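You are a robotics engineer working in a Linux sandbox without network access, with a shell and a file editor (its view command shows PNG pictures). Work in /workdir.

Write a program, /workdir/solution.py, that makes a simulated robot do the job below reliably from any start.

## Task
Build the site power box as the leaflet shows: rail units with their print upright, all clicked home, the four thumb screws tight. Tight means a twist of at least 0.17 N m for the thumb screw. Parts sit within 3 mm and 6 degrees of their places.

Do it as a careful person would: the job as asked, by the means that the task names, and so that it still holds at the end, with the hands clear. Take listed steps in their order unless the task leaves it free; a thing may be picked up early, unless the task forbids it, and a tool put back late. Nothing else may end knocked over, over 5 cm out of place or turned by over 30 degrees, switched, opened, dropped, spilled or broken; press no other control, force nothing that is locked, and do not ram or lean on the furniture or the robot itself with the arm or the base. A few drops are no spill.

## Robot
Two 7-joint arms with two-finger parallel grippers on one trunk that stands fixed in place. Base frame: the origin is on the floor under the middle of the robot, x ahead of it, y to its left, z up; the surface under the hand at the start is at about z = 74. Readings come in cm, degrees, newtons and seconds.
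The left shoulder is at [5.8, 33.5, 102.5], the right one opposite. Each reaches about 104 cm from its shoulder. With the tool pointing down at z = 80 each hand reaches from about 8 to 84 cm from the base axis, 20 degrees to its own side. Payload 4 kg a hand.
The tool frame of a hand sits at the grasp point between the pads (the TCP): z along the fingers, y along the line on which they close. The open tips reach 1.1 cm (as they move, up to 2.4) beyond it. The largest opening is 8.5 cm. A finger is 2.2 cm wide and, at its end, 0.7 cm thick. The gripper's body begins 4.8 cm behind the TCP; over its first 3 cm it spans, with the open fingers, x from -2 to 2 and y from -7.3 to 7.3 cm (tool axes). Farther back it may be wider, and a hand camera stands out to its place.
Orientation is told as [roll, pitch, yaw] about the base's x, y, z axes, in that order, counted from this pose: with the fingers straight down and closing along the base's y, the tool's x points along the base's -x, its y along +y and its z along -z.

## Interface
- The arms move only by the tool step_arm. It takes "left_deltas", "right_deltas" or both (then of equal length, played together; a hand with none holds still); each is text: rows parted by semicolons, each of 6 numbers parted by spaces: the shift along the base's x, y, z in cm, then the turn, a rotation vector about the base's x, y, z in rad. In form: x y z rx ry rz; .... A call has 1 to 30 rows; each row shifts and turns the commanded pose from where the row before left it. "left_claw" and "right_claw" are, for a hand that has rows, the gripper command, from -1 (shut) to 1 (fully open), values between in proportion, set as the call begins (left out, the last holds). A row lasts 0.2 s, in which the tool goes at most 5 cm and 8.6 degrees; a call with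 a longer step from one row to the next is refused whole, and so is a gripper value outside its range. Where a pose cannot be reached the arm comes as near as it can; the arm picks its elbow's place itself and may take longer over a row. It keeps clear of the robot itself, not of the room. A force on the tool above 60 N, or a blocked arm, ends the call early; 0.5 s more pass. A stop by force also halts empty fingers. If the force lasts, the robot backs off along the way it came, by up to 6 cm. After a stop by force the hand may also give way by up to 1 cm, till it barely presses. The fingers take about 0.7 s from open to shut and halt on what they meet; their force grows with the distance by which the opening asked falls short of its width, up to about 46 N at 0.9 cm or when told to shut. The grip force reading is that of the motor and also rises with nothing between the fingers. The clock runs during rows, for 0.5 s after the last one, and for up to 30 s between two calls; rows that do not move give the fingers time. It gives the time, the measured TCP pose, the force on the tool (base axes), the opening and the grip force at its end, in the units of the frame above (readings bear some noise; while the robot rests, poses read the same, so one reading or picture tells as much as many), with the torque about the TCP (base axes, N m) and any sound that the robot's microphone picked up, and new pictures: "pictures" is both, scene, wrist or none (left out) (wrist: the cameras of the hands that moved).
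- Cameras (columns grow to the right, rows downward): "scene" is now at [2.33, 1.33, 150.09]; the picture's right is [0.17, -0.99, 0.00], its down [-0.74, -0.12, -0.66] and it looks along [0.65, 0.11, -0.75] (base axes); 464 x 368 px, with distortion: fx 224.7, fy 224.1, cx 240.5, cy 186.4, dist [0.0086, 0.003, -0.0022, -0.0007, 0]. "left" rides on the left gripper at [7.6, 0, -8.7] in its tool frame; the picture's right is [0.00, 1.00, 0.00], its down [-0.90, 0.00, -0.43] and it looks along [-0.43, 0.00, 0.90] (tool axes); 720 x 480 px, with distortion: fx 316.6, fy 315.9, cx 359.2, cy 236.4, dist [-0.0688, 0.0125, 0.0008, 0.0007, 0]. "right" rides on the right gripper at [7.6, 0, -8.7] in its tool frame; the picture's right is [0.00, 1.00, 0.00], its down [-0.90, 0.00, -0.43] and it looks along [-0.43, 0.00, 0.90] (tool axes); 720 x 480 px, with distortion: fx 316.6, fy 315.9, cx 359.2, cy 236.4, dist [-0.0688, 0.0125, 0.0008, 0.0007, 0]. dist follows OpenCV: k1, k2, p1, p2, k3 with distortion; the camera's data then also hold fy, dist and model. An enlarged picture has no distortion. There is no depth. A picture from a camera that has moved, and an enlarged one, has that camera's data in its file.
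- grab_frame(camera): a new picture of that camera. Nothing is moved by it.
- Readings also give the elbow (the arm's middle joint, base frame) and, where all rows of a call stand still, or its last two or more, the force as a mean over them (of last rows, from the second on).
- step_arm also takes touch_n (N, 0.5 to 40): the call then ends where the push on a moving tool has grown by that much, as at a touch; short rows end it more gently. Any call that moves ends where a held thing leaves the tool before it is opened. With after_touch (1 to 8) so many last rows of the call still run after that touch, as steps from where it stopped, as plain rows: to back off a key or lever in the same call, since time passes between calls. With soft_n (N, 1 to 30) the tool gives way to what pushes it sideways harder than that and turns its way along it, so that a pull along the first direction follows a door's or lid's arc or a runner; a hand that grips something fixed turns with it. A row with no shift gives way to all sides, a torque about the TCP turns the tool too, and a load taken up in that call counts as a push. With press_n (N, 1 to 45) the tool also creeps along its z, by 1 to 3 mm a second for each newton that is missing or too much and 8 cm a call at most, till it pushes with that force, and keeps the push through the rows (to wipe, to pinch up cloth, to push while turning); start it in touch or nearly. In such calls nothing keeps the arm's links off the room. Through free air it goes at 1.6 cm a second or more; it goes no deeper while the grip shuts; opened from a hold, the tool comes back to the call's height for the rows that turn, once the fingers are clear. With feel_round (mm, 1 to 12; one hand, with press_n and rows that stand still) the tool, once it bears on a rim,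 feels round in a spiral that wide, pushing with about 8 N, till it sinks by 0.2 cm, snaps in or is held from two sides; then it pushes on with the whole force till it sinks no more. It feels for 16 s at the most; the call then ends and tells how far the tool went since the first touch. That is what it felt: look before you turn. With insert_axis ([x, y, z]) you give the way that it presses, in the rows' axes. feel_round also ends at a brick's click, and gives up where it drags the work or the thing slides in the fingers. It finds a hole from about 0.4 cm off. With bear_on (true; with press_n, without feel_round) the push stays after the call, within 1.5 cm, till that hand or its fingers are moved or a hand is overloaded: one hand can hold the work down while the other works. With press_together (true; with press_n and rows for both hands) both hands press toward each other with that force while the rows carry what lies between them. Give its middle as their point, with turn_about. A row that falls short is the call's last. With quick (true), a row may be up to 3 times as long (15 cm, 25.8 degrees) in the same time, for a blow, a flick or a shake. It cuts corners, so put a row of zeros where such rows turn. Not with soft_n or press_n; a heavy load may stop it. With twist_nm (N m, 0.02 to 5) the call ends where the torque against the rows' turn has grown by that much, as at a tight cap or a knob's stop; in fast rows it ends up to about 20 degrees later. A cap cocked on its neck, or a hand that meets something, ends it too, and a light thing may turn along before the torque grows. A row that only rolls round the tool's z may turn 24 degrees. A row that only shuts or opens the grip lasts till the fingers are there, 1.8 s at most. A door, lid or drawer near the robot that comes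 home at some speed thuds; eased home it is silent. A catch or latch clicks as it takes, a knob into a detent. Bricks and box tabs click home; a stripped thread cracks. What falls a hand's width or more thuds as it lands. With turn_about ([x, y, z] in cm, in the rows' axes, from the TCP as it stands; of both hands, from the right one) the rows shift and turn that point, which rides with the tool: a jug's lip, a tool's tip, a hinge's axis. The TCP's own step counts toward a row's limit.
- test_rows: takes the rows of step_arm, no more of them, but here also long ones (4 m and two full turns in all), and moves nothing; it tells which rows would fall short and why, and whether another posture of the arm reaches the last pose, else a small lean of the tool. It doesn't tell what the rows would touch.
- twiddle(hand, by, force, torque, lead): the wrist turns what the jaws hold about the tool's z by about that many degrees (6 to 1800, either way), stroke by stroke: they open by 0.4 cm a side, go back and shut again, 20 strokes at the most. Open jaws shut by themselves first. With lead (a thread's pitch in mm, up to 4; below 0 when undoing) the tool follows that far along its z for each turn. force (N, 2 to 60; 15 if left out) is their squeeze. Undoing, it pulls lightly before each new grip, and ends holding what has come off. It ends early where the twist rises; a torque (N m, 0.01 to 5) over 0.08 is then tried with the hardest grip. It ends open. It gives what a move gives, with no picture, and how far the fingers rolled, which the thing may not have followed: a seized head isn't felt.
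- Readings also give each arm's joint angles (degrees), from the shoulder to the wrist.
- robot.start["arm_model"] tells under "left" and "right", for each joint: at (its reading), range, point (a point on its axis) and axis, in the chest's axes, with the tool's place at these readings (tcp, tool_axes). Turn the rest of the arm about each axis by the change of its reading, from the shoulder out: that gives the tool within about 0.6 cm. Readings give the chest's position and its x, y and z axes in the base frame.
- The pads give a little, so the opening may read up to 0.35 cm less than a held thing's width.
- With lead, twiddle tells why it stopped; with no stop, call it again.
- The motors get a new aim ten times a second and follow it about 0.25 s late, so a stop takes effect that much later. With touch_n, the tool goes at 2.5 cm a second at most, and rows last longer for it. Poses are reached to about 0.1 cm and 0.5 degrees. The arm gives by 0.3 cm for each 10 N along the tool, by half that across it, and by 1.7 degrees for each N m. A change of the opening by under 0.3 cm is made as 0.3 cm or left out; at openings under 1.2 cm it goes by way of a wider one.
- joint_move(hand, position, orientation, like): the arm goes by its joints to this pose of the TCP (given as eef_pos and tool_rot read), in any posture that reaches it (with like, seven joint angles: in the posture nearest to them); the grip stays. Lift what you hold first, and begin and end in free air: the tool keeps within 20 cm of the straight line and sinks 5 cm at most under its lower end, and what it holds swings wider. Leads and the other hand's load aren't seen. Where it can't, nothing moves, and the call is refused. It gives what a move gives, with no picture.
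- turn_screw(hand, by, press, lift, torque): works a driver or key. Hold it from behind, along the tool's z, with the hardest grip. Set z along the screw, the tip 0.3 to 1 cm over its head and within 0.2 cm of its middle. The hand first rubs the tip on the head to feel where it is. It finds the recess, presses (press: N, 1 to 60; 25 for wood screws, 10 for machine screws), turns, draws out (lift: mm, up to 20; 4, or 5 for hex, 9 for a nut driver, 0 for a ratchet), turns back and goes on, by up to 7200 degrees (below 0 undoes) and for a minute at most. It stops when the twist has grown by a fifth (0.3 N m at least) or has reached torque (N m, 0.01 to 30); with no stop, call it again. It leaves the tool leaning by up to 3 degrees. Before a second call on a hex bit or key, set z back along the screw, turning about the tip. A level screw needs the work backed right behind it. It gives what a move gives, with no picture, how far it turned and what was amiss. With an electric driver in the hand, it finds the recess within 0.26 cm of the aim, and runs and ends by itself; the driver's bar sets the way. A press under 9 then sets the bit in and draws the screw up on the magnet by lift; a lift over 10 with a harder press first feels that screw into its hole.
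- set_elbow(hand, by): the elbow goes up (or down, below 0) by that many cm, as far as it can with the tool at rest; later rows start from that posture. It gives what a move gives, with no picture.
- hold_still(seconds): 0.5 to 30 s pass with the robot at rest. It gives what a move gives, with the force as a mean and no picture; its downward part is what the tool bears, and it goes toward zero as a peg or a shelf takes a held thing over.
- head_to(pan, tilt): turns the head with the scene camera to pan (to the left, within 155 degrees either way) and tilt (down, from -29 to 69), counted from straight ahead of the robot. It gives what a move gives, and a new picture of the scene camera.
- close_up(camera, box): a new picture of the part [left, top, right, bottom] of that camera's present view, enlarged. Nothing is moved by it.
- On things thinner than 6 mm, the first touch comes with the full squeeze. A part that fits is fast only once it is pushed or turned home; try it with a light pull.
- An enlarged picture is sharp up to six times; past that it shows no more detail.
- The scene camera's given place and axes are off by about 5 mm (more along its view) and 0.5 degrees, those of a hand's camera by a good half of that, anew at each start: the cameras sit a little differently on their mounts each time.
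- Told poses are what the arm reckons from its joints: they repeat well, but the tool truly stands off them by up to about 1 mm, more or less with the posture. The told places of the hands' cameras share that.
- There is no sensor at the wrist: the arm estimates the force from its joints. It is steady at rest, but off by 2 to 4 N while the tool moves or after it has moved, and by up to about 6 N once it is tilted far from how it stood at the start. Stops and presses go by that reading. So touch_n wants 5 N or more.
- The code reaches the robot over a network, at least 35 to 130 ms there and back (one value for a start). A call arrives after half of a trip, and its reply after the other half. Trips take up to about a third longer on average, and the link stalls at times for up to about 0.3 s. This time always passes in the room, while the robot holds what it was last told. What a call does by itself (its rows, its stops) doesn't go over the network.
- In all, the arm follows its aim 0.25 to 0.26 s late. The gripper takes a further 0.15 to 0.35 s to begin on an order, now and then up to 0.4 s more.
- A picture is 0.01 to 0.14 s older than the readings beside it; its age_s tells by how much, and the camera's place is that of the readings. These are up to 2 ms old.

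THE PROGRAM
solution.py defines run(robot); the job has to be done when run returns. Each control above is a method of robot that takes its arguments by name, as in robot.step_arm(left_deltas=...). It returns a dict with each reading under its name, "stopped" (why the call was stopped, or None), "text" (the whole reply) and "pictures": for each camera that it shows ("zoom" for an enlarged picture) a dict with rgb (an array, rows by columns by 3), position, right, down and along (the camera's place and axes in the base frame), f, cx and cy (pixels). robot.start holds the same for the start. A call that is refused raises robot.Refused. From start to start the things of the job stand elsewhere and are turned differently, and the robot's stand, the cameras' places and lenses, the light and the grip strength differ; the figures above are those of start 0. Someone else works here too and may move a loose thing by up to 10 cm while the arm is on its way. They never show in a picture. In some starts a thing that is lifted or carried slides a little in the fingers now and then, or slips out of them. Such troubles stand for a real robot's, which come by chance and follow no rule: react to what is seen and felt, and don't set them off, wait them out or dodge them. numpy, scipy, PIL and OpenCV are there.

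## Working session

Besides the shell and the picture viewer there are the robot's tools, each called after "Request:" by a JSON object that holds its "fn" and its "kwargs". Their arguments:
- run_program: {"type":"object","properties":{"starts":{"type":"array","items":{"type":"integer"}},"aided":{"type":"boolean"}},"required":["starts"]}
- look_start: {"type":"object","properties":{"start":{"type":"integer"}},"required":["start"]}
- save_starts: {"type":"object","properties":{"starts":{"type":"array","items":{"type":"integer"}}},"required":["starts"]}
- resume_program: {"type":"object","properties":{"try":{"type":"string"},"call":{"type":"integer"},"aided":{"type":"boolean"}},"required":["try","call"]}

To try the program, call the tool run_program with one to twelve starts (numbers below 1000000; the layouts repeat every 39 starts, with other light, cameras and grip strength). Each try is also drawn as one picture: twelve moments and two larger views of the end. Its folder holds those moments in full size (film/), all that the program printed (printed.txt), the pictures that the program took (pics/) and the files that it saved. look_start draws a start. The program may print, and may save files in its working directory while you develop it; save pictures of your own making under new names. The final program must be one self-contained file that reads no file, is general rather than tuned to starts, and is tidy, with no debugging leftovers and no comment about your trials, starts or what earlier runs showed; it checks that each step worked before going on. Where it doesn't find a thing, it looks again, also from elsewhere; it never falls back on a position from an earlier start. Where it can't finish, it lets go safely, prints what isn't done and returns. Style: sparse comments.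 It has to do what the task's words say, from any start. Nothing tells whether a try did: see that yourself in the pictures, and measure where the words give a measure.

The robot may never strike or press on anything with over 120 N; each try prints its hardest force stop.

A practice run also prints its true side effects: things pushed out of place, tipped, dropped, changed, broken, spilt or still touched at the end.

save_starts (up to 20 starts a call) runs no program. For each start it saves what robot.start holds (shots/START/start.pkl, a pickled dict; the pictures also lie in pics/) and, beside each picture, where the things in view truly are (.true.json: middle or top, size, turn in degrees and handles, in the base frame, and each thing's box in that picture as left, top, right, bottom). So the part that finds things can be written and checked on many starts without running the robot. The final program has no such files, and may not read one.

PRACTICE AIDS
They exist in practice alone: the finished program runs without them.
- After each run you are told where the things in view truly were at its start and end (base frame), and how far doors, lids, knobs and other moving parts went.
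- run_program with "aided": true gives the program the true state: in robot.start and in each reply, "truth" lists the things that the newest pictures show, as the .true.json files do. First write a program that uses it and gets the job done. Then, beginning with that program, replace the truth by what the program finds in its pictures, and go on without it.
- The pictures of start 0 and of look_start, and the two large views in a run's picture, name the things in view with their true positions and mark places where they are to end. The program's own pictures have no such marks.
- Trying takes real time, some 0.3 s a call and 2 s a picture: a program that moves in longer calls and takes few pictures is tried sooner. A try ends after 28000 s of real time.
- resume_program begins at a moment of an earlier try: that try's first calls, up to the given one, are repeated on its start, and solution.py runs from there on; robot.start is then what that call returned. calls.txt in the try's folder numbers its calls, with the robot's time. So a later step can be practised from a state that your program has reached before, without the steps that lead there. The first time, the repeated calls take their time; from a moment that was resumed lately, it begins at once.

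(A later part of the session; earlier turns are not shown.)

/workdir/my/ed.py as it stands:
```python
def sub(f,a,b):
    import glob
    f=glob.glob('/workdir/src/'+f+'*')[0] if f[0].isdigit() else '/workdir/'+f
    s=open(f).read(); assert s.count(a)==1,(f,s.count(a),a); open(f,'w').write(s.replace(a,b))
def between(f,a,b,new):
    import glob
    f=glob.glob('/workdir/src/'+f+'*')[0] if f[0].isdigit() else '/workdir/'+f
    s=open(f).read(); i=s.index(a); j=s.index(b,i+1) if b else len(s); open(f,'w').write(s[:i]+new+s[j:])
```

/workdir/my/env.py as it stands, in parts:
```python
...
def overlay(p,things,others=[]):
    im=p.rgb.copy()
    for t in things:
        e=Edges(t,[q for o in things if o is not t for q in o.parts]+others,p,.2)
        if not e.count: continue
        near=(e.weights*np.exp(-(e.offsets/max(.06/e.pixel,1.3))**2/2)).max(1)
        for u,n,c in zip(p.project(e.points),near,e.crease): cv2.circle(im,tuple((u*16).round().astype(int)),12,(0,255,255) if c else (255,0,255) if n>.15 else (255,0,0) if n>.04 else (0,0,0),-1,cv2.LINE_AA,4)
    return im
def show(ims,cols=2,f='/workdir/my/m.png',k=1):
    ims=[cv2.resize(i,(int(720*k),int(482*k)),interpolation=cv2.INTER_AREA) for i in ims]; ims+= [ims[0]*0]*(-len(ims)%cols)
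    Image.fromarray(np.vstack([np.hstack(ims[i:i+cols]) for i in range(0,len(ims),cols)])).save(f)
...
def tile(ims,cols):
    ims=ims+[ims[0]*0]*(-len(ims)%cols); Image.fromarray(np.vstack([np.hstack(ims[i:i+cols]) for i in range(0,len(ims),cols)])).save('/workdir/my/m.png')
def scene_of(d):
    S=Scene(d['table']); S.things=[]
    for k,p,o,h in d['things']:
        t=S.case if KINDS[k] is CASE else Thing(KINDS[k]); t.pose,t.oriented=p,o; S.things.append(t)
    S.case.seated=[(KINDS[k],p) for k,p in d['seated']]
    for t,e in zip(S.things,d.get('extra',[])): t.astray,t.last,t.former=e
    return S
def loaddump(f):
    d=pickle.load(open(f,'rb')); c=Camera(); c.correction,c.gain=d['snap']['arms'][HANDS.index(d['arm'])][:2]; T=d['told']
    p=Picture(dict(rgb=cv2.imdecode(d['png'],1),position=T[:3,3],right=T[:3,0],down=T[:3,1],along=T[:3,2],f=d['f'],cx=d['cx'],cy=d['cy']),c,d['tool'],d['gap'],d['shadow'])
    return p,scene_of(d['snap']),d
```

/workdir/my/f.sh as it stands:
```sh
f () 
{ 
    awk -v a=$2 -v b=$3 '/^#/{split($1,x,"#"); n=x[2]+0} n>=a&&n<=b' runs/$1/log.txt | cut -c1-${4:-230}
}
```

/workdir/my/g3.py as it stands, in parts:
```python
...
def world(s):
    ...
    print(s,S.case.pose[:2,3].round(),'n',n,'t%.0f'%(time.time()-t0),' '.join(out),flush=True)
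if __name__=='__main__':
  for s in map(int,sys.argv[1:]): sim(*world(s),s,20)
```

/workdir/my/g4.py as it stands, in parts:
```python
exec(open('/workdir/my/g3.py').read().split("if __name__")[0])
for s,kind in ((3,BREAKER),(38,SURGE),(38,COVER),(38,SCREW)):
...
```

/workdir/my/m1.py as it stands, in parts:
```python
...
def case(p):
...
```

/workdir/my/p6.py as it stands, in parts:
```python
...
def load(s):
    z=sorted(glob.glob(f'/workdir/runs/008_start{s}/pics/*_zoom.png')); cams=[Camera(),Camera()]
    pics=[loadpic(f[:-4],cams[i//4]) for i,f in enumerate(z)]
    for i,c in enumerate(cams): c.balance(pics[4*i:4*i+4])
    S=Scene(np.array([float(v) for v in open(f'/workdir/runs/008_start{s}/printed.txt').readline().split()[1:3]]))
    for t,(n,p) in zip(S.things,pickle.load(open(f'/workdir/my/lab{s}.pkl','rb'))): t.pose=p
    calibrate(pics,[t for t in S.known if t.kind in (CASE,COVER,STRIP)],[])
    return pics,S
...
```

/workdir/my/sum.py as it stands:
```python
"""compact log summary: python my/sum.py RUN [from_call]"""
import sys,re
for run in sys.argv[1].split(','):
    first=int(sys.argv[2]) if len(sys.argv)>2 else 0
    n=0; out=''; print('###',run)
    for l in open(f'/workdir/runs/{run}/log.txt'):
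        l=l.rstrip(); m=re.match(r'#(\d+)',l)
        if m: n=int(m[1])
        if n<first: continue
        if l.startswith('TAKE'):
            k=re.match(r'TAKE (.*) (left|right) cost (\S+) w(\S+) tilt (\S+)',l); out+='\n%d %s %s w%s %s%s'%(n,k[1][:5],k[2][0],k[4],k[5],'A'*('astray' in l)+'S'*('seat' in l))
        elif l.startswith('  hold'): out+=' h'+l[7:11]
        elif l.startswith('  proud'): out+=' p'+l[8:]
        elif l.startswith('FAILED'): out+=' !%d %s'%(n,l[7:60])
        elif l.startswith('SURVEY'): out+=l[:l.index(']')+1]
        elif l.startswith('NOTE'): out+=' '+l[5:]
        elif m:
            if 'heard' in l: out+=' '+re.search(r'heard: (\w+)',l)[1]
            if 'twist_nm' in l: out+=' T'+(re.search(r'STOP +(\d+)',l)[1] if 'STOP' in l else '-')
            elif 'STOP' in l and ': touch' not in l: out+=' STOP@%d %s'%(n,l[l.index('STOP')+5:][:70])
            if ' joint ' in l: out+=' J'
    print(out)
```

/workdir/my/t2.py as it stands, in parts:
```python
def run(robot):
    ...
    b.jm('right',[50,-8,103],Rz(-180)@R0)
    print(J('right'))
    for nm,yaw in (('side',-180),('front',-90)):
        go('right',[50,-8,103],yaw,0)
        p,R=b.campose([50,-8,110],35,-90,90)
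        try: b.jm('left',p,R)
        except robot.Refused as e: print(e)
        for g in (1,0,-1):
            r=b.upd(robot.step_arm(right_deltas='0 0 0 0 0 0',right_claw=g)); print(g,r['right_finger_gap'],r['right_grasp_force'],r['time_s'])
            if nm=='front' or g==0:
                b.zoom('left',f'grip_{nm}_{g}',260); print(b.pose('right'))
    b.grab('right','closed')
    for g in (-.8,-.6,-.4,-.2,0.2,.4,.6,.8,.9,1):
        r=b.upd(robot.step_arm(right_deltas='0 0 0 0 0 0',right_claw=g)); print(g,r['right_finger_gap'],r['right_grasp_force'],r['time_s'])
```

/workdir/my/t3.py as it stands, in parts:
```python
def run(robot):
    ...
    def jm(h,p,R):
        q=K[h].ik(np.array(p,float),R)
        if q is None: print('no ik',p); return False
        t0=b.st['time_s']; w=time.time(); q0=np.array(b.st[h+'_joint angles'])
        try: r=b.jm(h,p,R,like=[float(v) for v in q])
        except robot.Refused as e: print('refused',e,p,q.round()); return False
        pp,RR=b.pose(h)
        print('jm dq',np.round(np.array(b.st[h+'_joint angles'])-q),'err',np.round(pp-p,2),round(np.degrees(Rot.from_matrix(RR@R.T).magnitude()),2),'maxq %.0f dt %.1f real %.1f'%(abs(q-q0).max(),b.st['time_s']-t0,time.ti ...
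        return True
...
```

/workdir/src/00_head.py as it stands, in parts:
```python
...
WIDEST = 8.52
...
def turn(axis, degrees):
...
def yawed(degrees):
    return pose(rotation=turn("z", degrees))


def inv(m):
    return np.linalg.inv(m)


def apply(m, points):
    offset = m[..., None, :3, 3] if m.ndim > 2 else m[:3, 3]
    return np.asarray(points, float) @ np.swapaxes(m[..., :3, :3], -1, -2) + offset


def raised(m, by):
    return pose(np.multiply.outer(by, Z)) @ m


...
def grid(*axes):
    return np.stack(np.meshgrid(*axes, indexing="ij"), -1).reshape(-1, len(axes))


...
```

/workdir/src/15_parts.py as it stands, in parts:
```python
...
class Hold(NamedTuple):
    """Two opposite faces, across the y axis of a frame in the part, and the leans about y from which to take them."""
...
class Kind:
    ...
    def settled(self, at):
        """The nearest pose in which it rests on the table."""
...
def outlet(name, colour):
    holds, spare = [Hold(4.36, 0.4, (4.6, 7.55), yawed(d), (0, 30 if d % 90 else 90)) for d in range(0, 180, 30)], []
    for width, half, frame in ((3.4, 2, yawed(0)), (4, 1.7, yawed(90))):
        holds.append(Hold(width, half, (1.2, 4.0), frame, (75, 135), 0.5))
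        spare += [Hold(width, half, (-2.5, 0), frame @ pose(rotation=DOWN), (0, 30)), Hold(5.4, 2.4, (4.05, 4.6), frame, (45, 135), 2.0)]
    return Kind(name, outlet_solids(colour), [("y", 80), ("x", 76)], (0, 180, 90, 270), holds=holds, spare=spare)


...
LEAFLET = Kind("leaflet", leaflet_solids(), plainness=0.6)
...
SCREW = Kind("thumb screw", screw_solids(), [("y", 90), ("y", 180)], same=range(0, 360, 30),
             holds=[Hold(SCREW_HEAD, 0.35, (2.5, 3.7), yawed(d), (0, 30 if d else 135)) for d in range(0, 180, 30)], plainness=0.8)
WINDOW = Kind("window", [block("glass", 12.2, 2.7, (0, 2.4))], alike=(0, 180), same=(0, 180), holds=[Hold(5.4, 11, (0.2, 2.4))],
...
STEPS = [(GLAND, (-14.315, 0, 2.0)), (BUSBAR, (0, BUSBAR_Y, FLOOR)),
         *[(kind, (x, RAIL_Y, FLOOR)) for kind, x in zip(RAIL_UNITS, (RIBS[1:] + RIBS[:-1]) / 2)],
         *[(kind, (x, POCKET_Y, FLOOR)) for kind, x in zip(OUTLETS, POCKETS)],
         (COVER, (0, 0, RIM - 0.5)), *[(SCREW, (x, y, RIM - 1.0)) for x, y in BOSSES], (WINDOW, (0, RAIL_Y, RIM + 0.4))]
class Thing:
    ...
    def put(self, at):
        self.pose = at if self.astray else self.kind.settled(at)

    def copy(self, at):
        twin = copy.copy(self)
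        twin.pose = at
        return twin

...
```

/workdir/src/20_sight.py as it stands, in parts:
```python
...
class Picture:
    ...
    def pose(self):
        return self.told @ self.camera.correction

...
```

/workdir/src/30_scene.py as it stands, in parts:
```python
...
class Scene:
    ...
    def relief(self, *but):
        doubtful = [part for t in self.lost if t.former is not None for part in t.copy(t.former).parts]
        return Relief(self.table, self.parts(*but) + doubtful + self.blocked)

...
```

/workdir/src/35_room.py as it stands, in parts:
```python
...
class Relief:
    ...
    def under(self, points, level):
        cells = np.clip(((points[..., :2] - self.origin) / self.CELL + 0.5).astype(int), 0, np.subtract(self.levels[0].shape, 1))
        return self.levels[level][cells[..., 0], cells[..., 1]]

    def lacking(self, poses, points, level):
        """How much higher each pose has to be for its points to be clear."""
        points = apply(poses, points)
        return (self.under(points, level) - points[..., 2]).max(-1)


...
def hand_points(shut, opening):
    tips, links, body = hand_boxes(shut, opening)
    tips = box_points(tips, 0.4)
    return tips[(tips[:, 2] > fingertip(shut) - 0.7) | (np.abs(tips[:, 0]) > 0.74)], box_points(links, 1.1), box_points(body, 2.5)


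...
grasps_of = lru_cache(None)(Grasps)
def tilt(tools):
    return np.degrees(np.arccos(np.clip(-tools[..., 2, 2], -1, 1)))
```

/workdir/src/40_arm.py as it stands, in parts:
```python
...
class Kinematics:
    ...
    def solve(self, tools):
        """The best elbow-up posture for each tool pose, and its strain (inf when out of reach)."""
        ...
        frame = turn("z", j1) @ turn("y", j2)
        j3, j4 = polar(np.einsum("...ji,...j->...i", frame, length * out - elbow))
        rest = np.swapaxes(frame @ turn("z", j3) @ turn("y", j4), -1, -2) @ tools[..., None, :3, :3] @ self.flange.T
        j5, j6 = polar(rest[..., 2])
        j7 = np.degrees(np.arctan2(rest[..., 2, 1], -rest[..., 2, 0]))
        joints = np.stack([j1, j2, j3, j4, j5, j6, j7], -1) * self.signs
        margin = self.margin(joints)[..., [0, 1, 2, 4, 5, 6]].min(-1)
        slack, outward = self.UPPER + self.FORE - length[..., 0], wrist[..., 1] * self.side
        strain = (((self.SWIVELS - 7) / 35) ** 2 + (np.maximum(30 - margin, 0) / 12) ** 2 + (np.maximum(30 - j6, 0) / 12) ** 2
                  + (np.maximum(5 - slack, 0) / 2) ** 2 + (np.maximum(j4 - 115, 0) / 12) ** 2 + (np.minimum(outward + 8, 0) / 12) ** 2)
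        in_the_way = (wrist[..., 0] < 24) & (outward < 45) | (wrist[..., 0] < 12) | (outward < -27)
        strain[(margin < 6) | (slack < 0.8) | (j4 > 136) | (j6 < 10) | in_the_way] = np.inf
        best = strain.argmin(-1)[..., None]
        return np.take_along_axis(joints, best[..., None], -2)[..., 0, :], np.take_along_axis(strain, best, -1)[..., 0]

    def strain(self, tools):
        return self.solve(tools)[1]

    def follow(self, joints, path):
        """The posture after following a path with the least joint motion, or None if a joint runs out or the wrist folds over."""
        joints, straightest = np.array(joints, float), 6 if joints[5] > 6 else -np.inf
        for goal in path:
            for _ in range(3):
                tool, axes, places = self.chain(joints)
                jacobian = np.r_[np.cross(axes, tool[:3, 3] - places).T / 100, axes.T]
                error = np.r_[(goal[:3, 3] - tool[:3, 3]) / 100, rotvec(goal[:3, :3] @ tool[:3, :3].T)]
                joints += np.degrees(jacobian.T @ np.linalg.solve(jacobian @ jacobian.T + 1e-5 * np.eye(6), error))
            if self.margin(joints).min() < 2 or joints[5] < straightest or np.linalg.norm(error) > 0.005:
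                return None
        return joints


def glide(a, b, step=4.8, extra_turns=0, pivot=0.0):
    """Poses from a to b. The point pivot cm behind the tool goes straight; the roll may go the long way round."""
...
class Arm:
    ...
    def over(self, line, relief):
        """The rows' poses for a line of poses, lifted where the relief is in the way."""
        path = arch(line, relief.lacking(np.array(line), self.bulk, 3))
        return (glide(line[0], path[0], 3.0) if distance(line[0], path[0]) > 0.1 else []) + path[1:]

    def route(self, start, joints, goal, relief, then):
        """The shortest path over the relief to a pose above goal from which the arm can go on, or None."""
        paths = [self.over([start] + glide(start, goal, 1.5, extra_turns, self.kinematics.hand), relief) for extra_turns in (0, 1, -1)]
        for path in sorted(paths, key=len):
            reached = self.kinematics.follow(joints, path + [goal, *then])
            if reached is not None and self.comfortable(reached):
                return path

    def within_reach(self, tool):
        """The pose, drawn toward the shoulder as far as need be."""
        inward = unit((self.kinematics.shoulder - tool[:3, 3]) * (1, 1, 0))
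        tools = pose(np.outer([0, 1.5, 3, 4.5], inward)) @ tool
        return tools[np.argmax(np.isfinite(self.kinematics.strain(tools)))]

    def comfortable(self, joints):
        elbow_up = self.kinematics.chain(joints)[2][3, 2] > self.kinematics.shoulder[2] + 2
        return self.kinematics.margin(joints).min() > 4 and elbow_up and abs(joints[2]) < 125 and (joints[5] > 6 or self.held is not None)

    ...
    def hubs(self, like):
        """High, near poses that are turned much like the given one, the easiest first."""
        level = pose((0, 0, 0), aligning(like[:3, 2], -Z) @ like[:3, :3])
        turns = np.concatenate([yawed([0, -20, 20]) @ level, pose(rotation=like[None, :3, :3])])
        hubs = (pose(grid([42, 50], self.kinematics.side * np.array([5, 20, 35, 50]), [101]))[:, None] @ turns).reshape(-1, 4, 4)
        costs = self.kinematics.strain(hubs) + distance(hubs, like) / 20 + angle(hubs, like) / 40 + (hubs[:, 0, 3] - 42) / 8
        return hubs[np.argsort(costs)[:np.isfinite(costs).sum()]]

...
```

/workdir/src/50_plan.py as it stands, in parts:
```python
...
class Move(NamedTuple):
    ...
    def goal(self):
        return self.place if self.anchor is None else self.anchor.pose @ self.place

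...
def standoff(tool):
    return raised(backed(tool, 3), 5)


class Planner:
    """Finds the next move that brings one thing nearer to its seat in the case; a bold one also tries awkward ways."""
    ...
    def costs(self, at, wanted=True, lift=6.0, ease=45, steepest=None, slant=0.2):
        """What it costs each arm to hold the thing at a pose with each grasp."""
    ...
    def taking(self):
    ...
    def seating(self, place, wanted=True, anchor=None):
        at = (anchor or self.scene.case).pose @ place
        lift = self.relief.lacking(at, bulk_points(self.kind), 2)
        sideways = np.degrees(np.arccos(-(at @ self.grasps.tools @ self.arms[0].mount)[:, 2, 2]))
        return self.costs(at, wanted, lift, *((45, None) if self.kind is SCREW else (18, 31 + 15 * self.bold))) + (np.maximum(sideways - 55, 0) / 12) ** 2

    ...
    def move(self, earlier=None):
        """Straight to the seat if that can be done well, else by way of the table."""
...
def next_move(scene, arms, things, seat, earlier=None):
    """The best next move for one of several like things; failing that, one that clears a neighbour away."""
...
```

```bash
cd /workdir; cat /tmp/ga.txt /tmp/gb.txt | cut -c1-260; for s in 56 57 58 62; do python my/sum.py 023_start$s | grep -E "###|SURVEY|!|thumb|lost|search" | cut -c1-330; done
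```

```text
1 [58.  6.] n 29 t224 
3 [63. 14.] n 35 t234 
5 [65. 10.] n 28 t42 
7 [57. -3.] n 37 t99 
9 [61. 10.] n 27 t69 
11 [60. -5.] n 29 t38 
13 [60. 10.] n 28 t41 
15 [55. 10.] n 28 t37 
17 [65.  0.] n 28 t27 
19 [53.  6.] n 27 t36 
21 [58. -6.] n 35 t81 cabl:FAIL[43.  2. 76.] thum:FAIL[ 45. -11.  75.]t0
23 [69. 12.] n 29 t41 
25 [55.  5.] n 32 t28 
27 [58.  8.] n 31 t19 
29 [50.  5.] n 33 t33 
31 [65. 10.] n 28 t36 circ:FAIL[79. 18. 75.]
33 [60. 10.] n 31 t39 
35 [65.  0.] n 32 t49 
37 [68.  8.] n 27 t16 
0 [70. 15.] n 36 t245 
2 [56. -3.] n 25 t157 
4 [65. 15.] n 32 t99 
6 [64. -3.] n 28 t47 
8 [54. 15.] n 32 t73 
10 [60.  2.] n 31 t52 
12 [65. -8.] n 27 t33 
14 [50. 12.] n 27 t37 
16 [59. 23.] n 35 t53 
18 [60.  5.] n 29 t36 
20 [66. 11.] n 27 t50 circ:FAIL[81.  3. 75.]
22 [53. -1.] n 29 t34 
24 [55.  0.] n 29 t31 
26 [54.  5.] n 27 t30 
28 [50. 17.] n 29 t16 
30 [63. -3.] n 32 t24 
32 [61. 16.] n 30 t25 
34 [55.  0.] n 30 t22 
36 [61.  5.] n 32 t33 
38 [70. -5.] n 36 t59 thum:FAIL[87.  0. 75.]t30
### 023_start56
SURVEY lost []
38 busba l w1.0 0/0S h0.69 p1.53 p1.52 p1.52 p1.52 p1.51 p1.52 p1.49 h0.71 p1.56 p1.56 p1.57 p1.54 p1.52 p1.54 p1.54 h0.75 p1.42 p1.38 p1.39 p1.39 p1.37 p1.39 p1.38 !114 the busbar does not go into its place h0.72 h0.75 h0.72 lost@136 busba 0.72 search@140 busba:0.61[60 26 75]
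330 neutr r w4.5 0/0 STOP@336  15 : the held thing left the tool; the commanded pose is now the meas !336 the right arm was interrupted: stopped in row 15 (rig lost@336 neutr 0.92 search@339 neutr:0.93[ 64 -36  75]
481 thumb r w2.2 30/60S h0.92 p0.31 stroke left 9 0.0 T2 !555 no way to take the thumb screw !555 no way to take the thumb screw !562 no way to take the thumb screw !562 no way to take the thumb screw !570 no way to take the thumb screw J
### 023_start57
SURVEY lost [] lost@31 cable 0.01 search@33 cable:0.81[38 29 76]
88 main  l w4.5 0/0S h0.95 p0.13 snap !101 the right arm finds no way
412 thumb r w2.2 45/45S h0.87 p0.02 stroke left 9 0.0 T2
488 thumb r w2.2 30/60S h0.98 p0.03 stroke right 9 0.0 T- T2
567 thumb l w2.2 15/15 h0.85
580 thumb r w2.2 45/45S h0.97 p-0.10 stroke right 9 0.0 T3 !653 no way to take the thumb screw !653 no way to take the thumb screw !656 no way to take the thumb screw !656 no way to take the thumb screw !660 no way to take the thumb screw
### 023_start58
 hunt@73 thumb 0.24/0.42 - 7sSURVEY lost ['thumb screw']
330 earth r w4.5 0/0S h0.99 p0.08 snap !342 the right arm finds no way
435 thumb l w2.2 30/60S h0.94 p-0.02 stroke left 9 0.0 T3
509 thumb l w2.2 30/60S h0.95 p-0.04 stroke left 9 0.0 T3
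583 thumb r w2.2 15/15 h0.91
595 thumb r w2.2 45/45S J h0.93 p0.04 stroke right 9 0.0 T6 hunt@712 thumb 0.30/0.33 - 5s !711 the thumb screw is not to be seen hunt@756 thumb 0.29/0.24 - 5s !755 the thumb screw is not to be seen hunt@800 thumb 0.24/0.26 - 4s !799 the thumb screw is not to be seen hunt@844 thumb 0.24/0.38 - 5s !843 the thumb screw is not to be
### 023_start62
SURVEY lost []
126 surge l w4.5 0/0S h0.94 p0.12 snap !139 the right arm finds no way J
415 thumb r w2.2 45/45S h0.97 p-0.09 stroke left 9 0.0 T2
489 thumb l w2.2 30/60S h0.92 p0.07 stroke left 13 30.0 T3
616 thumb r w2.2 45/45S h0.98 p-0.13 stroke right 9 0.0 T- T3 !693 no way to take the thumb screw !693 no way to take the thumb screw !696 no way to take the thumb screw !696 no way to take the thumb screw !700 no way to take the thumb screw
```

```bash
cd /workdir; . my/f.sh; f 023_start64 126 140 200; f 023_start57 97 104 200; python - <<'E'
import pickle,glob,numpy as np
for r,c in (('64',(100,140)),('57',(85,110)),('58',(330,345)),('62',(126,142))):
    for f in sorted(glob.glob(f'runs/023_start{r}/s*.pkl')):
        d=pickle.load(open(f,'rb'))
        if c[0]<=d['call']<=c[1]: print(r,d['call'],d['active'],np.round(d['joints']).tolist())
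E
```

```text
#126 271s step_ Rdeltas=1 Rclaw=0.31 | [59.25 10.37 81.53] t14 F[-1.  1. -1.] g5.63  
#127 272s step_ Rdeltas=2 | [59.24 10.42 84.03] t14 F[-1. -1. -1.] g5.63  
== surge arrester at call 127 cpu 110 real 640
FAILED the right arm finds no way
== surge arrester at call 127 cpu 116 real 649
FAILED the right arm finds no way
#128 282s step_ Rdeltas=8 Rclaw=1.0 | [ 55.03  -8.37 103.74] t25 F[-1.  0. -1.] g8.51  
#130 286s step_ Rdeltas=10 Rclaw=1.0 | [ 54.69 -49.34 106.68] t0 F[-2.  1. -1.] g8.51  
== surge arrester at call 131 cpu 119 real 663
FAILED the right arm finds no way
== surge arrester at call 131 cpu 122 real 667
FAILED the right arm finds no way
#132 295s step_ Rdeltas=10 Rclaw=1.0 | [ 55.02  -8.36 103.65] t25 F[-1. -1. -1.] g8.51  
#134 299s step_ Rdeltas=10 Rclaw=1.0 | [ 54.74 -49.48 106.7 ] t0 F[-0.  1. -0.] g8.51  
== surge arrester at call 135 cpu 127 real 684
FAILED the right arm finds no way
#136 303s step_ Ldeltas=2 Lclaw=1.0 | [ 36.02  47.98 105.03] t0 F[ 1. -1.  2.] g8.49  
#137 307s step_ Rdeltas=13 Rclaw=1.0 | [ 35.99 -48.   105.03] t0 F[-0.  0. -2.] g8.51  
#138 310s step_ Rdeltas=14 Rclaw=1.0 | [52.8   5.13 97.5 ] t0 F[-2.  0. -1.] g8.51  
#140 314s step_ Rdeltas=14 Rclaw=1.0 | [ 35.95 -47.99 105.05] t0 F[-1.  1. -0.] g8.51  
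#97 232s step_ Ldeltas=5 touch_n=10 | [64.24 14.56 81.57] t0 F[-0. -3. -0.] g4.46 STOP  5 : touch 
  proud 0.13
#98 234s step_ Ldeltas=5 touch_n=40 | [64.19 14.53 81.37] t1 F[-4. -2.  1.] g4.46 STOP  4 : touch heard: snap
#99 236s step_ Ldeltas=1 Lclaw=0.31 | [64.18 14.53 81.37] t1 F[-0. -2. -0.] g5.65  
#100 238s step_ Ldeltas=2 | [64.17 14.6  83.98] t1 F[-2. -2.  1.] g5.65  
== earth leakage trip at call 100 cpu 104 real 575
#101 250s step_ Ldeltas=14 Lclaw=1.0 | [ 35.97  47.93 105.03] t0 F[ 2. -1. -1.] g8.53  
FAILED the right arm finds no way
== earth leakage trip at call 101 cpu 115 real 604
#102 259s step_ Rdeltas=27 Rclaw=1.0 | [ 62.19 -25.69  85.12] t30 F[ 0. -1.  0.] g8.53  
  look v103 odd [] earth  0.93 d0.02o e[0.1 0.1 0. ]; supply 0.99 d0.12o e[0.1 0.1 0. ]; circui 0.95 d0.07o e[0.  0.1 0. ]; neutra 0.97 d0.04o e[0.1 0.1 0. ]; yellow 0.84 d0.03o e[0.2 0.1 0. ]
TAKE earth leakage trip right cost 9.3 w4.5 tilt 30/60 [ 70.13 -28.09  75.8 ] t90 h-80  -> [ 69.3 -24.7  74. ] t0 h-90
#104 261s step_ Rdeltas=2 Rclaw=0.31 | [ 63.71 -26.32  82.35] t30 F[ 0. -2.  0.] g5.62  
64 102 right [[8.0, 4.0, 38.0, 102.0, -3.0, 75.0, 31.0], [43.0, 60.0, 18.0, 48.0, -30.0, 67.0, -114.0]]
64 114 right [[8.0, 4.0, 38.0, 102.0, -3.0, 75.0, 31.0], [-23.0, 81.0, -40.0, 48.0, -20.0, 70.0, 110.0]]
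64 127 right [[8.0, 4.0, 38.0, 102.0, -3.0, 75.0, 31.0], [27.0, 58.0, -17.0, 56.0, 3.0, 59.0, 54.0]]
64 131 right [[8.0, 4.0, 38.0, 102.0, -3.0, 75.0, 31.0], [-28.0, 30.0, -18.0, 64.0, 9.0, 87.0, 102.0]]
64 135 right [[8.0, 4.0, 38.0, 102.0, -3.0, 75.0, 31.0], [-29.0, 30.0, -18.0, 64.0, 9.0, 88.0, 102.0]]
57 86 right [[-12.0, 4.0, 16.0, 102.0, -1.0, 74.0, 28.0], [69.0, 49.0, 37.0, 91.0, -4.0, 67.0, 54.0]]
57 100 left [[28.0, 52.0, 23.0, 66.0, -21.0, 65.0, -94.0], [40.0, 10.0, 78.0, 103.0, -10.0, 75.0, 40.0]]
57 101 right [[-24.0, 4.0, 3.0, 101.0, -0.0, 74.0, 27.0], [40.0, 10.0, 78.0, 103.0, -10.0, 75.0, 40.0]]
58 342 right [[25.0, 5.0, 56.0, 103.0, -4.0, 74.0, 33.0], [25.0, 48.0, -9.0, 73.0, 8.0, 60.0, 50.0]]
62 138 left [[5.0, 69.0, -42.0, 35.0, 39.0, 84.0, 50.0], [-34.0, 5.0, -8.0, 101.0, 1.0, 74.0, 26.0]]
62 139 right [[-61.0, 6.0, -37.0, 101.0, 4.0, 74.0, 23.0], [-34.0, 5.0, -8.0, 101.0, 1.0, 74.0, 26.0]]
```

```bash
cd /workdir; cat > my/k1.py <<'E'
import sys
ARGS=sys.argv[1:]
exec(open('/workdir/my/g3.py').read().replace("__name__=='__main__'","False"))
np.set_printoptions(suppress=True,linewidth=200,precision=1)
def state(run,call):
    d=pickle.load(open(f'/workdir/runs/{run}/s{call:03d}.pkl','rb')); S=scene_of(d)
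    for t,e in zip(S.things,d['things']): t.handled=e[3]
    _,arms=world(int(run.split('start')[1])%39)
    for a,v,j in zip(arms,d['arms'],d['joints']):
        a.camera.correction,a.camera.gain,a.mount,a.aim,a.opening=v; a.readings[a.name+'_joint angles']=j; a.readings[a.name+'_finger_gap']=8.5
    return S,arms,d
E
cat > /tmp/k.py <<'E'
exec(open('/workdir/my/k1.py').read())
for run,call in (('023_start64',127),('023_start57',100),('023_start58',342),('023_start62',138)):
    S,arms,d=state(run,call); kind,place=STEPS[len(S.case.seated)]
    m=next_move(S,arms,[t for t in S.known if t.kind is kind],pose(place)); a=m.arm; K=a.kinematics; a.opening=WIDEST
    view=a.within_reach(standoff(m.tool)); print(run,a.name,m.cost,view[:3,3],tilt(view),K.solve(view),K.solve(m.tool))
    for hub in a.hubs(view)[:4]:
        j=K.solve(hub)[0]; print(' hub',hub[:3,3],tilt(hub),j)
        path=a.over([hub]+glide(hub,view,1.5,0,K.hand),S.relief()); q=j.copy(); lo=[]
        for g in path+[view,m.tool]:
            q0=q.copy(); 
            if q[5]>6: 
                r=K.follow(q,[g])
            if r is None: print('   fail after',q0); break
            q=r
        else: print('   ok',q,a.comfortable(q))
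E
python /tmp/k.py
```

```text
023_start64 right 11.727054577300938 [ 50.1 -48.4  84.8] 30.000000000000004 (array([  -2.1,   29.3,   30.5,  129.1, -101.9,   24.1,  115.2]), array(2.)) (array([  -7.7,   42. ,   22.7,  128.8, -129.6,   28.9,  141.3]), array(1.7))
 hub [ 42. -50. 101.] 30.000000000000004 [-36.2  -1.4  -0.  123.6 -25.9  33.8  47.7]
   fail after [-38.8  17.3 -13.3 129.3 -48.    8.   66.2]
 hub [ 42. -50. 101.] 0.0 [-25.3  14.4  -0.   96.6  -0.   69.   18.2]
   fail after [-30.6  19.6  -6.9 121.3 -13.1  18.6  29.1]
 hub [ 42. -50. 101.] 0.0 [-25.3  14.4  -0.   96.6  -0.   69.   38.2]
   fail after [-31.2  21.   -7.7 123.4 -18.6  13.5  38.7]
 hub [ 42. -50. 101.] 0.0 [-25.3  14.4  -0.   96.6  -0.   69.   -1.8]
   fail after [-34.3  21.2 -11.6 123.4 -12.1  13.1  24.4]
023_start57 right 10.703391178314398 [ 62.2 -25.8  85.1] 30.000000000000004 (array([ -1.5,  37. , -24.8, 108.3,  74.5,  30.9, -95.9]), array(0.1)) (array([   0.6,   46.9,  -20.8,  107.7,   93.3,   28.3, -113.8]), array(0.1))
 hub [ 42. -20. 101.] 30.000000000000004 [ 39.3   0.9   0.  121.3  35.3  45.3 -77.7]
   fail after [ 21.6  35.1   8.7 108.3  43.5  14.8 -71.6]
 hub [ 42.  -5. 101.] 30.000000000000004 [ 56.8  15.3  -0.  103.8  34.9  56.6 -91.3]
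   fail after [ 21.7  35.1   8.9 108.3  43.1  14.8 -71.3]
 hub [ 50. -20. 101.] 30.000000000000004 [ 30.7   9.4   0.  111.6  32.8  42.2 -68. ]
   fail after [ 21.9  35.1   9.2 108.3  42.6  14.7 -70.9]
 hub [ 42. -20. 101.] 0.0 [ 19.9  12.4  -0.   99.3   0.   68.3 -35.8]
   fail after [ 28.1  36.   18.3 108.3  22.4  11.9 -52.4]
023_start58 right 7.694735650261663 [ 56.2 -21.5  85.5] 35.0 (array([-22.9,  38.8, -50.8, 125.9, 112.8,  30.5,  75.6]), array(1.3)) (array([ -2.9,  43.8, -22. , 124.6, 149.5,  25.4,  36.3]), array(1.))
 hub [ 42.  -5. 101.] 35.0 [ 52.2   6.4   0.  118.4  40.9  33.8 110.2]
   fail after [ 42.1  15.   12.8 126.8  54.2   8.6 110.2]
 hub [ 42. -20. 101.] 8.537736462515939e-07 [-16.2  16.4 -46.5  99.2  12.6  69.7 139.2]
   fail after [ -6.8  23.3 -28.2 120.3  46.5  17.5 128.7]
 hub [ 42. -50. 101.] 35.0 [-48.3   3.3  -0.  122.  -44.6  45.6 -89.5]
   fail after [-30.6  11.3 -18.5 132.6 -67.   12.1 -90.5]
 hub [ 50.  -5. 101.] 35.0 [ 42.   13.1  -0.  109.8  34.   30.1 125. ]
   fail after [ 33.9  19.6   9.8 122.   42.6   6.  126. ]
023_start62 right 10.684407237258203 [ 81.2 -33.3  83.8] 45.00000000000001 (array([  3.1,  53.4,  18.8,  84.3, -94.7,  29.4, 103.5]), array(0.4)) (array([   2.6,   62.3,   17. ,   79.5, -104.1,   28.2,  111.9]), array(0.4))
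 hub [ 50. -50. 101.] 45.00000000000001 [-45.8  13.1  -0.  117.8 -62.5  45.8 108.6]
   fail after [-12.   52.2  -7.9  84.3 -78.2  13.2 100.7]
 hub [ 42. -50. 101.] 45.00000000000001 [-57.4   7.2   0.  125.6 -59.7  52.5 116.3]
   fail after [-13.   52.3  -9.7  84.3 -76.2  12.2  99.6]
 hub [ 42. -35. 101.] 8.537736462515939e-07 [ -3.2   9.6  -0.  102.9   0.   67.5  21.4]
   fail after [-20.7  51.8 -23.3  86.1 -18.5   6.3  48.1]
 hub [ 42. -20. 101.] 8.537736462515939e-07 [19.8 12.5 -0.  99.2 -0.  68.3 -1.6]
   fail after [-15.7  46.2 -18.2  89.7 -15.3  10.   39.7]
```

```bash
cd /workdir; cat > /tmp/e.py <<'E'
from ed import *
sub('40','''        """The posture after following a path with the least joint motion, or None if a joint runs out or the wrist folds over."""
        joints, straightest = np.array(joints, float), 6 if joints[5] > 6 else -np.inf
''','''        """The posture after following a path with the least joint motion, or None if a joint runs out."""
        joints = np.array(joints, float)
''')
sub('40',''' or joints[5] < straightest''','')
between('40','    def route(','    def within_reach','''    def route(self, start, joints, goal, relief, then):
        """The shortest path over the relief to a pose above goal from which the arm can go on, best without folding the wrist over."""
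        paths = [self.over([start] + glide(start, goal, 1.5, extra_turns, self.kinematics.hand), relief) for extra_turns in (0, 1, -1)]
        folding = None
        for path in sorted(paths, key=len):
            reached = self.kinematics.follow(joints, path + [goal, *then])
            if reached is not None and self.comfortable(reached):
                if reached[5] > 0:
                    return path
                folding = folding or path
        return folding

''')
sub('40','(joints[5] > 6 or self.held is not None)','(joints[5] > -45 or self.held is not None)')
sub('40','''(np.maximum(30 - j6, 0) / 12) ** 2
''','''(np.maximum(30 - j6, 0) / 12) ** 2
                  + (np.maximum(np.abs(j5) - j6 - 20, 0) / 40) ** 2
''')
E
PYTHONPATH=/workdir/my python /tmp/e.py
cat > /tmp/k.py <<'E'
exec(open('/workdir/my/k1.py').read())
ims=[]
def topview(S,c,r=16):
    R=S.relief(); h=R.levels[0]; xs=np.linspace(c[0]+r,c[0]-r,400); ys=np.linspace(c[1]+r,c[1]-r,400)
    P=grid(xs,ys,[0]); v=R.under(P,0).reshape(400,400)-74
    return cv2.applyColorMap(np.uint8(np.clip(v*25,0,255)),cv2.COLORMAP_TURBO)[...,::-1].copy()
for run,call in (('023_start56',555),('023_start57',653),('023_start62',693),('023_start60',None)):
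    call=call or max(int(f[-7:-4]) for f in glob.glob(f'runs/{run}/s*.pkl'))
    S,arms,d=state(run,call); kind,place=STEPS[len(S.case.seated)]
    for t in S.known:
        if t.kind is kind:
            print(run,t.centre,'local',apply(inv(S.case.pose),t.centre),t.pose[:3,2]); ims.append(topview(S,t.centre))
tile(ims,3)
E
python /tmp/k.py
```

```text
023_start56 [77.5 19.7 75.1] local [-19.5  12.4   1.1] [-0.2 -1.   0. ]
023_start56 [78.4 -9.8 75.1] local [10.  13.3  1.1] [-0.5 -0.9  0. ]
023_start56 [53.3 11.7 75.1] local [-11.5 -11.8   1.1] [-0.1 -1.   0. ]
023_start57 [74.2 13.  75.1] local [-7.9 13.9  1.1] [ 0.5 -0.9  0. ]
023_start62 [48.  14.7 75.1] local [ -6.7 -20.    1.1] [ 0.1 -1.   0. ]
023_start60 [43.2  1.9 75.7] local [ 7.8 15.6  1.7] [0. 0. 1.]
```

View /workdir/my/m.png

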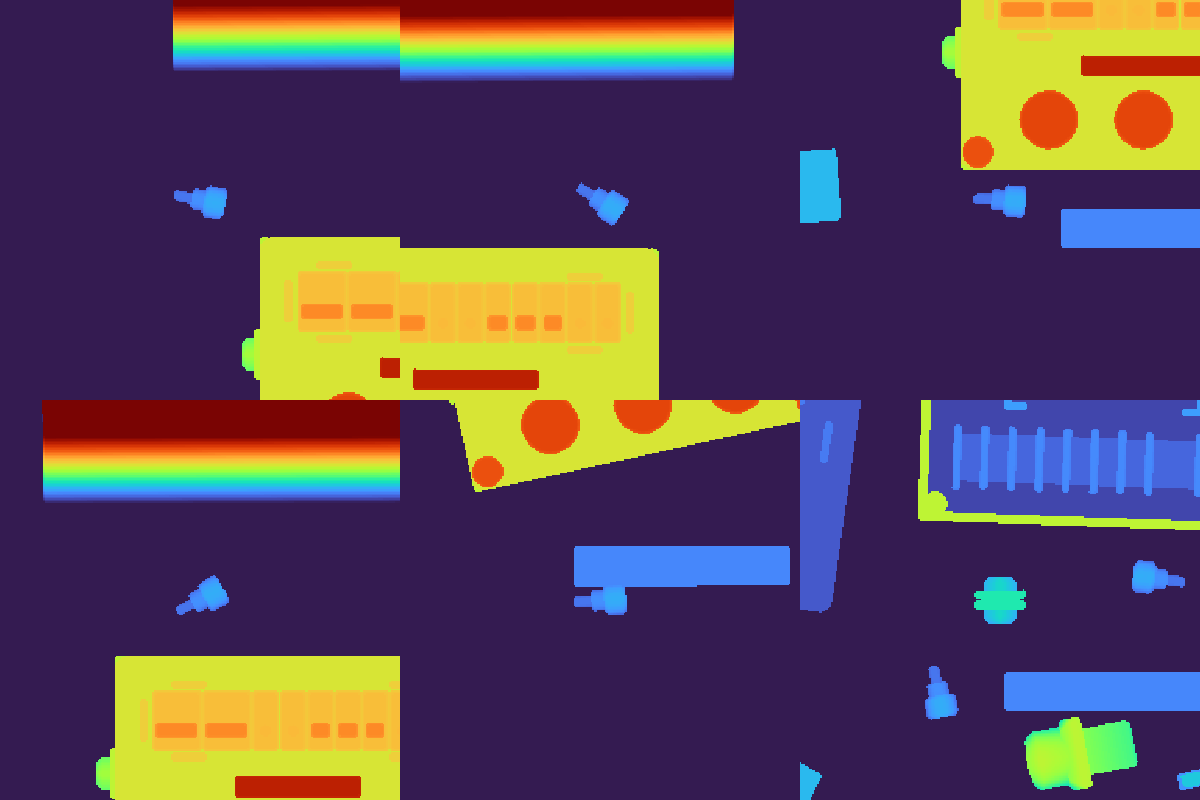

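```bash
cd /workdir; cat > /tmp/e.py <<'E'
from ed import *
sub('15','''for d in range(0, 180, 30)], plainness=0.8)''','''for d in range(0, 180, 30)],
             spare=[Hold(3.8, 0.25, (-0.25, 0.25), pose((0, 0, 1.9), turn("y", -90)) @ yawed(90))], plainness=0.8)''')
sub('15','''        self.pose = at if self.astray else self.kind.settled(at)
''','''        self.pose = min(at @ self.kind.same, key=lambda twin: twin[2, 0]) if self.astray else self.kind.settled(at)
''')
E
PYTHONPATH=/workdir/my python /tmp/e.py
cat > /tmp/k.py <<'E'
exec(open('/workdir/my/k1.py').read())
for run,call in (('023_start56',555),('023_start57',653),('023_start62',693),('023_start60',None)):
    call=call or max(int(f[-7:-4]) for f in glob.glob(f'runs/{run}/s*.pkl'))
    S,arms,d=state(run,call); kind,place=STEPS[len(S.case.seated)]
    for t in S.known:
        if t.kind is kind:
            seat=raised(pose(place),.6*(kind is SCREW))
            for bold in (0,1):
                P=Planner(S,arms,t,seat,bold=bool(bold)); m=P.move()
                print(run,t.centre,bold,'taking',P.taking.min(1),np.isfinite(P.taking).sum(1),'seating',[P.seating(p).min(1) for p in (seat@kind.same)[:2]],'move',m.cost,m.grasp and (m.grasp.width,tilt(m.tool),m.goal[:3,3]))
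E
python /tmp/k.py
```

```text
023_start56 [77.5 19.7 75.1] 0 taking [inf inf] [0 0] seating [array([0.5, 0.2]), array([0.5, 0.2])] move inf (2.2, np.float64(45.0), array([ 73.1, -13.1,  79. ]))
023_start56 [77.5 19.7 75.1] 1 taking [inf inf] [0 0] seating [array([0.5, 0.2]), array([0.5, 0.2])] move inf (2.2, np.float64(45.0), array([ 73.1, -13.1,  79. ]))
023_start56 [78.4 -9.8 75.1] 0 taking [inf inf] [0 0] seating [array([0.5, 0.2]), array([0.5, 0.2])] move inf (2.2, np.float64(45.0), array([ 73.1, -13.1,  79. ]))
023_start56 [78.4 -9.8 75.1] 1 taking [inf inf] [0 0] seating [array([0.5, 0.2]), array([0.5, 0.2])] move inf (2.2, np.float64(45.0), array([ 73.1, -13.1,  79. ]))
023_start56 [53.3 11.7 75.1] 0 taking [inf inf] [0 0] seating [array([0.5, 0.2]), array([0.5, 0.2])] move inf (2.2, np.float64(45.0), array([ 73.1, -13.1,  79. ]))
023_start56 [53.3 11.7 75.1] 1 taking [2.4 2. ] [164 164] seating [array([0.5, 0.2]), array([0.5, 0.2])] move 6.136666536870838 (3.8, np.float64(0.0), array([51.1, 13.5, 75.1]))
023_start57 [74.2 13.  75.1] 0 taking [inf inf] [0 0] seating [array([0. , 0.5]), array([0. , 0.5])] move inf (2.2, np.float64(45.0), array([68.3, 18.5, 79. ]))
023_start57 [74.2 13.  75.1] 1 taking [4.4 inf] [54  0] seating [array([0. , 0.5]), array([0. , 0.5])] move 8.321274833062738 (3.8, np.float64(0.0), array([73.7, 19.1, 75.1]))
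023_start62 [48.  14.7 75.1] 0 taking [inf inf] [0 0] seating [array([ 0., inf]), array([ 0., inf])] move inf (2.2, np.float64(45.0), array([74. , 27.1, 79. ]))
023_start62 [48.  14.7 75.1] 1 taking [2.3 3.5] [49 47] seating [array([ 0., inf]), array([ 0., inf])] move 6.366011443836561 (3.8, np.float64(0.0), array([47.2, 19.6, 75.1]))
023_start60 [43.2  1.9 75.7] 0 taking [2.8 2.8] [592 592] seating [array([inf, inf]), array([inf, inf])] move inf (3.4, np.float64(45.0), array([ 58. , -20.8,  76. ]))
023_start60 [43.2  1.9 75.7] 1 taking [2.8 2.8] [1184 1184] seating [array([inf, inf]), array([inf, inf])] move inf (3.4, np.float64(45.0), array([ 58. , -20.8,  76. ]))
```

```bash
cd /workdir; cat > /tmp/k.py <<'E'
exec(open('/workdir/my/k1.py').read())
S,arms,d=state('023_start56',555); kind,place=STEPS[len(S.case.seated)]
G=grasps_of(SCREW,True)
for t in [t for t in S.known if t.kind is kind][:2]:
    R=S.relief(t); print(t.centre,[ (q.kind.name,q.centre) for q in S.known if q.kind is LEAFLET])
    for f in np.unique(G.families[G.widths>3]):
        k=G.families==f; T=t.pose@G.tools[k]
        room=[[ (R.lacking(T[i],pts,l)) for l,pts in enumerate(hand_points(3.8,G.openings[k][i]))] for i in range(k.sum())]
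        room=np.array(room); i=room.max(1).argmin()
        print(' ',k.sum(),'z',T[0,:3,2],'x',T[0,:3,0],'lack',room[i].round(2).tolist(),'cost %.1f'%G.costs[k][i],[a.kinematics.strain(T[i]) for a in arms])
E
python /tmp/k.py
```

```text
[77.5 19.7 75.1] [('leaflet', array([97.5,  0.7, 87.3]))]
  40 z [ 0.7 -0.1 -0.7] x [-0.7  0.1 -0.7] lack [-0.55, 3.29, -0.69] cost 2.0 [array(4.5), array(inf)]
  40 z [ 0.7 -0.1 -0.7] x [ 0.7 -0.1  0.7] lack [-0.55, 3.29, -3.8] cost 2.0 [array(4.5), array(inf)]
  46 z [ 0.5 -0.1 -0.9] x [-0.9  0.2 -0.5] lack [-0.77, 2.36, -4.39] cost 2.6 [array(0.7), array(inf)]
  46 z [ 0.5 -0.1 -0.9] x [ 0.9 -0.2  0.5] lack [-0.77, 2.36, -6.59] cost 2.6 [array(0.7), array(inf)]
  50 z [ 0.3 -0.  -1. ] x [-0.9  0.2 -0.3] lack [-1.04, 1.19, -7.8] cost 5.6 [array(1.7), array(inf)]
  50 z [ 0.3 -0.  -1. ] x [ 0.9 -0.2  0.3] lack [-1.04, 1.19, -8.94] cost 5.6 [array(0.), array(inf)]
  50 z [ 0. -0. -1.] x [-1.   0.2 -0. ] lack [-0.57, -1.49, -9.94] cost 1.0 [array(inf), array(inf)]
  50 z [ 0. -0. -1.] x [ 1.  -0.2 -0. ] lack [-0.57, -1.49, -7.84] cost 1.0 [array(inf), array(inf)]
  50 z [-0.3  0.  -1. ] x [-0.9  0.2  0.3] lack [-1.04, -4.21, -8.94] cost 4.1 [array(inf), array(inf)]
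  50 z [-0.3  0.  -1. ] x [ 0.9 -0.2 -0.3] lack [-1.04, -4.21, -3.32] cost 4.1 [array(inf), array(inf)]
  46 z [-0.5  0.1 -0.9] x [-0.9  0.2  0.5] lack [-0.77, -3.44, -4.61] cost 2.6 [array(inf), array(inf)]
  46 z [-0.5  0.1 -0.9] x [ 0.9 -0.2 -0.5] lack [-0.77, -3.44, 3.21] cost 2.6 [array(inf), array(inf)]
  40 z [-0.7  0.1 -0.7] x [-0.7  0.1  0.7] lack [-0.55, -2.51, 9.18] cost 2.0 [array(inf), array(inf)]
  40 z [-0.7  0.1 -0.7] x [ 0.7 -0.1 -0.7] lack [-0.55, -2.51, 11.04] cost 2.0 [array(inf), array(inf)]
[78.4 -9.8 75.1] [('leaflet', array([97.5,  0.7, 87.3]))]
  40 z [ 0.6 -0.4 -0.7] x [-0.6  0.4 -0.7] lack [3.54, 4.35, 8.22] cost 0.8 [array(3.2), array(0.)]
  40 z [ 0.6 -0.4 -0.7] x [ 0.6 -0.4  0.7] lack [2.76, 3.3, 3.6] cost 2.0 [array(3.1), array(0.)]
  46 z [ 0.4 -0.3 -0.9] x [-0.7  0.5 -0.5] lack [-0.77, 2.37, 3.17] cost 2.6 [array(2.1), array(0.)]
  46 z [ 0.4 -0.3 -0.9] x [ 0.7 -0.5  0.5] lack [-0.77, 2.37, 0.81] cost 2.6 [array(0.), array(0.)]
  50 z [ 0.2 -0.1 -1. ] x [-0.8  0.5 -0.3] lack [-1.04, 1.59, -0.4] cost 4.1 [array(inf), array(2.)]
  50 z [ 0.2 -0.1 -1. ] x [ 0.8 -0.5  0.3] lack [-1.04, 1.59, -2.34] cost 4.1 [array(inf), array(2.)]
  50 z [-0.  0. -1.] x [-0.9  0.5 -0. ] lack [-0.57, -1.49, -2.54] cost 3.4 [array(inf), array(inf)]
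  50 z [-0.  0. -1.] x [ 0.9 -0.5 -0. ] lack [-0.57, -1.49, -3.64] cost 3.4 [array(inf), array(inf)]
  50 z [-0.2  0.1 -1. ] x [-0.8  0.5  0.3] lack [-0.59, -3.76, -5.54] cost 2.6 [array(inf), array(inf)]
  50 z [-0.2  0.1 -1. ] x [ 0.8 -0.5 -0.3] lack [-0.59, -3.76, -2.22] cost 2.6 [array(inf), array(inf)]
  46 z [-0.4  0.3 -0.9] x [-0.7  0.5  0.5] lack [-0.77, -3.44, -4.6] cost 2.6 [array(inf), array(inf)]
  46 z [-0.4  0.3 -0.9] x [ 0.7 -0.5 -0.5] lack [-0.77, -3.44, 2.4] cost 2.6 [array(inf), array(inf)]
  40 z [-0.6  0.4 -0.7] x [-0.6  0.4  0.7] lack [-0.55, -2.51, 9.18] cost 2.0 [array(inf), array(inf)]
  40 z [-0.6  0.4 -0.7] x [ 0.6 -0.4 -0.7] lack [-0.55, -2.51, 10.96] cost 2.0 [array(inf), array(inf)]
```

```bash
cd /workdir
grep -E "SURVEY|hunt|search" runs/023_start58/log.txt | head -3 | cut -c1-700; cat > /tmp/k.py <<'E'
exec(open('/workdir/my/env.py').read())
fs=sorted(glob.glob('runs/023_start58/p*.pkl'))
ims=[]
last=max(int(f[-7:-4]) for f in glob.glob('runs/023_start58/s0*.pkl') if int(f[-7:-4])<80)
S=scene_of(pickle.load(open(f'runs/023_start58/s{last:03d}.pkl','rb')))
for f in fs[:12]:
    p,_,d=loaddump(f); ims.append(overlay(p,S.known))
show(ims,3,k=.7)
E
python /tmp/k.py
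```

```text
NOTE hunt@73 thumb 0.24/0.42 - 7s
SURVEY lost ['thumb screw'] case 0.96o [53  6 77]; leafle 0.66o [79 -1 87]; screw  0.93o [36  3 75]; cable  0.73o [37 21 76]; busbar 0.51o [40  7 75]; main s 0.77o [ 33 -10  76]; earth  0.72o [ 57 -47  76]; surge  0.81 [ 32 -43  75]; supply 0.81 [ 43 -26  75]; circui 0.84o [ 43 -43  75]; circui 0.84o [ 49 -14  77]; circui 0.75o [ 51 -20  75]; neutra 0.92o [ 70 -32  75]; earth  0.93 [ 58 -34  75]; yellow 0.78 [ 61 -20  77]; blue o 0.82 [ 33 -23  77]; blue o 0.64 [ 42 -34  77]; cover 0.96o [60 39 76]; thumb  0.86o [ 61 -13  75]; thumb  0.76o [27 36 75]; thumb  0.72o [25  3 75]; window 0.86o [36 45 75]
NOTE hunt@712 thumb 0.30/0.33 - 5s
```

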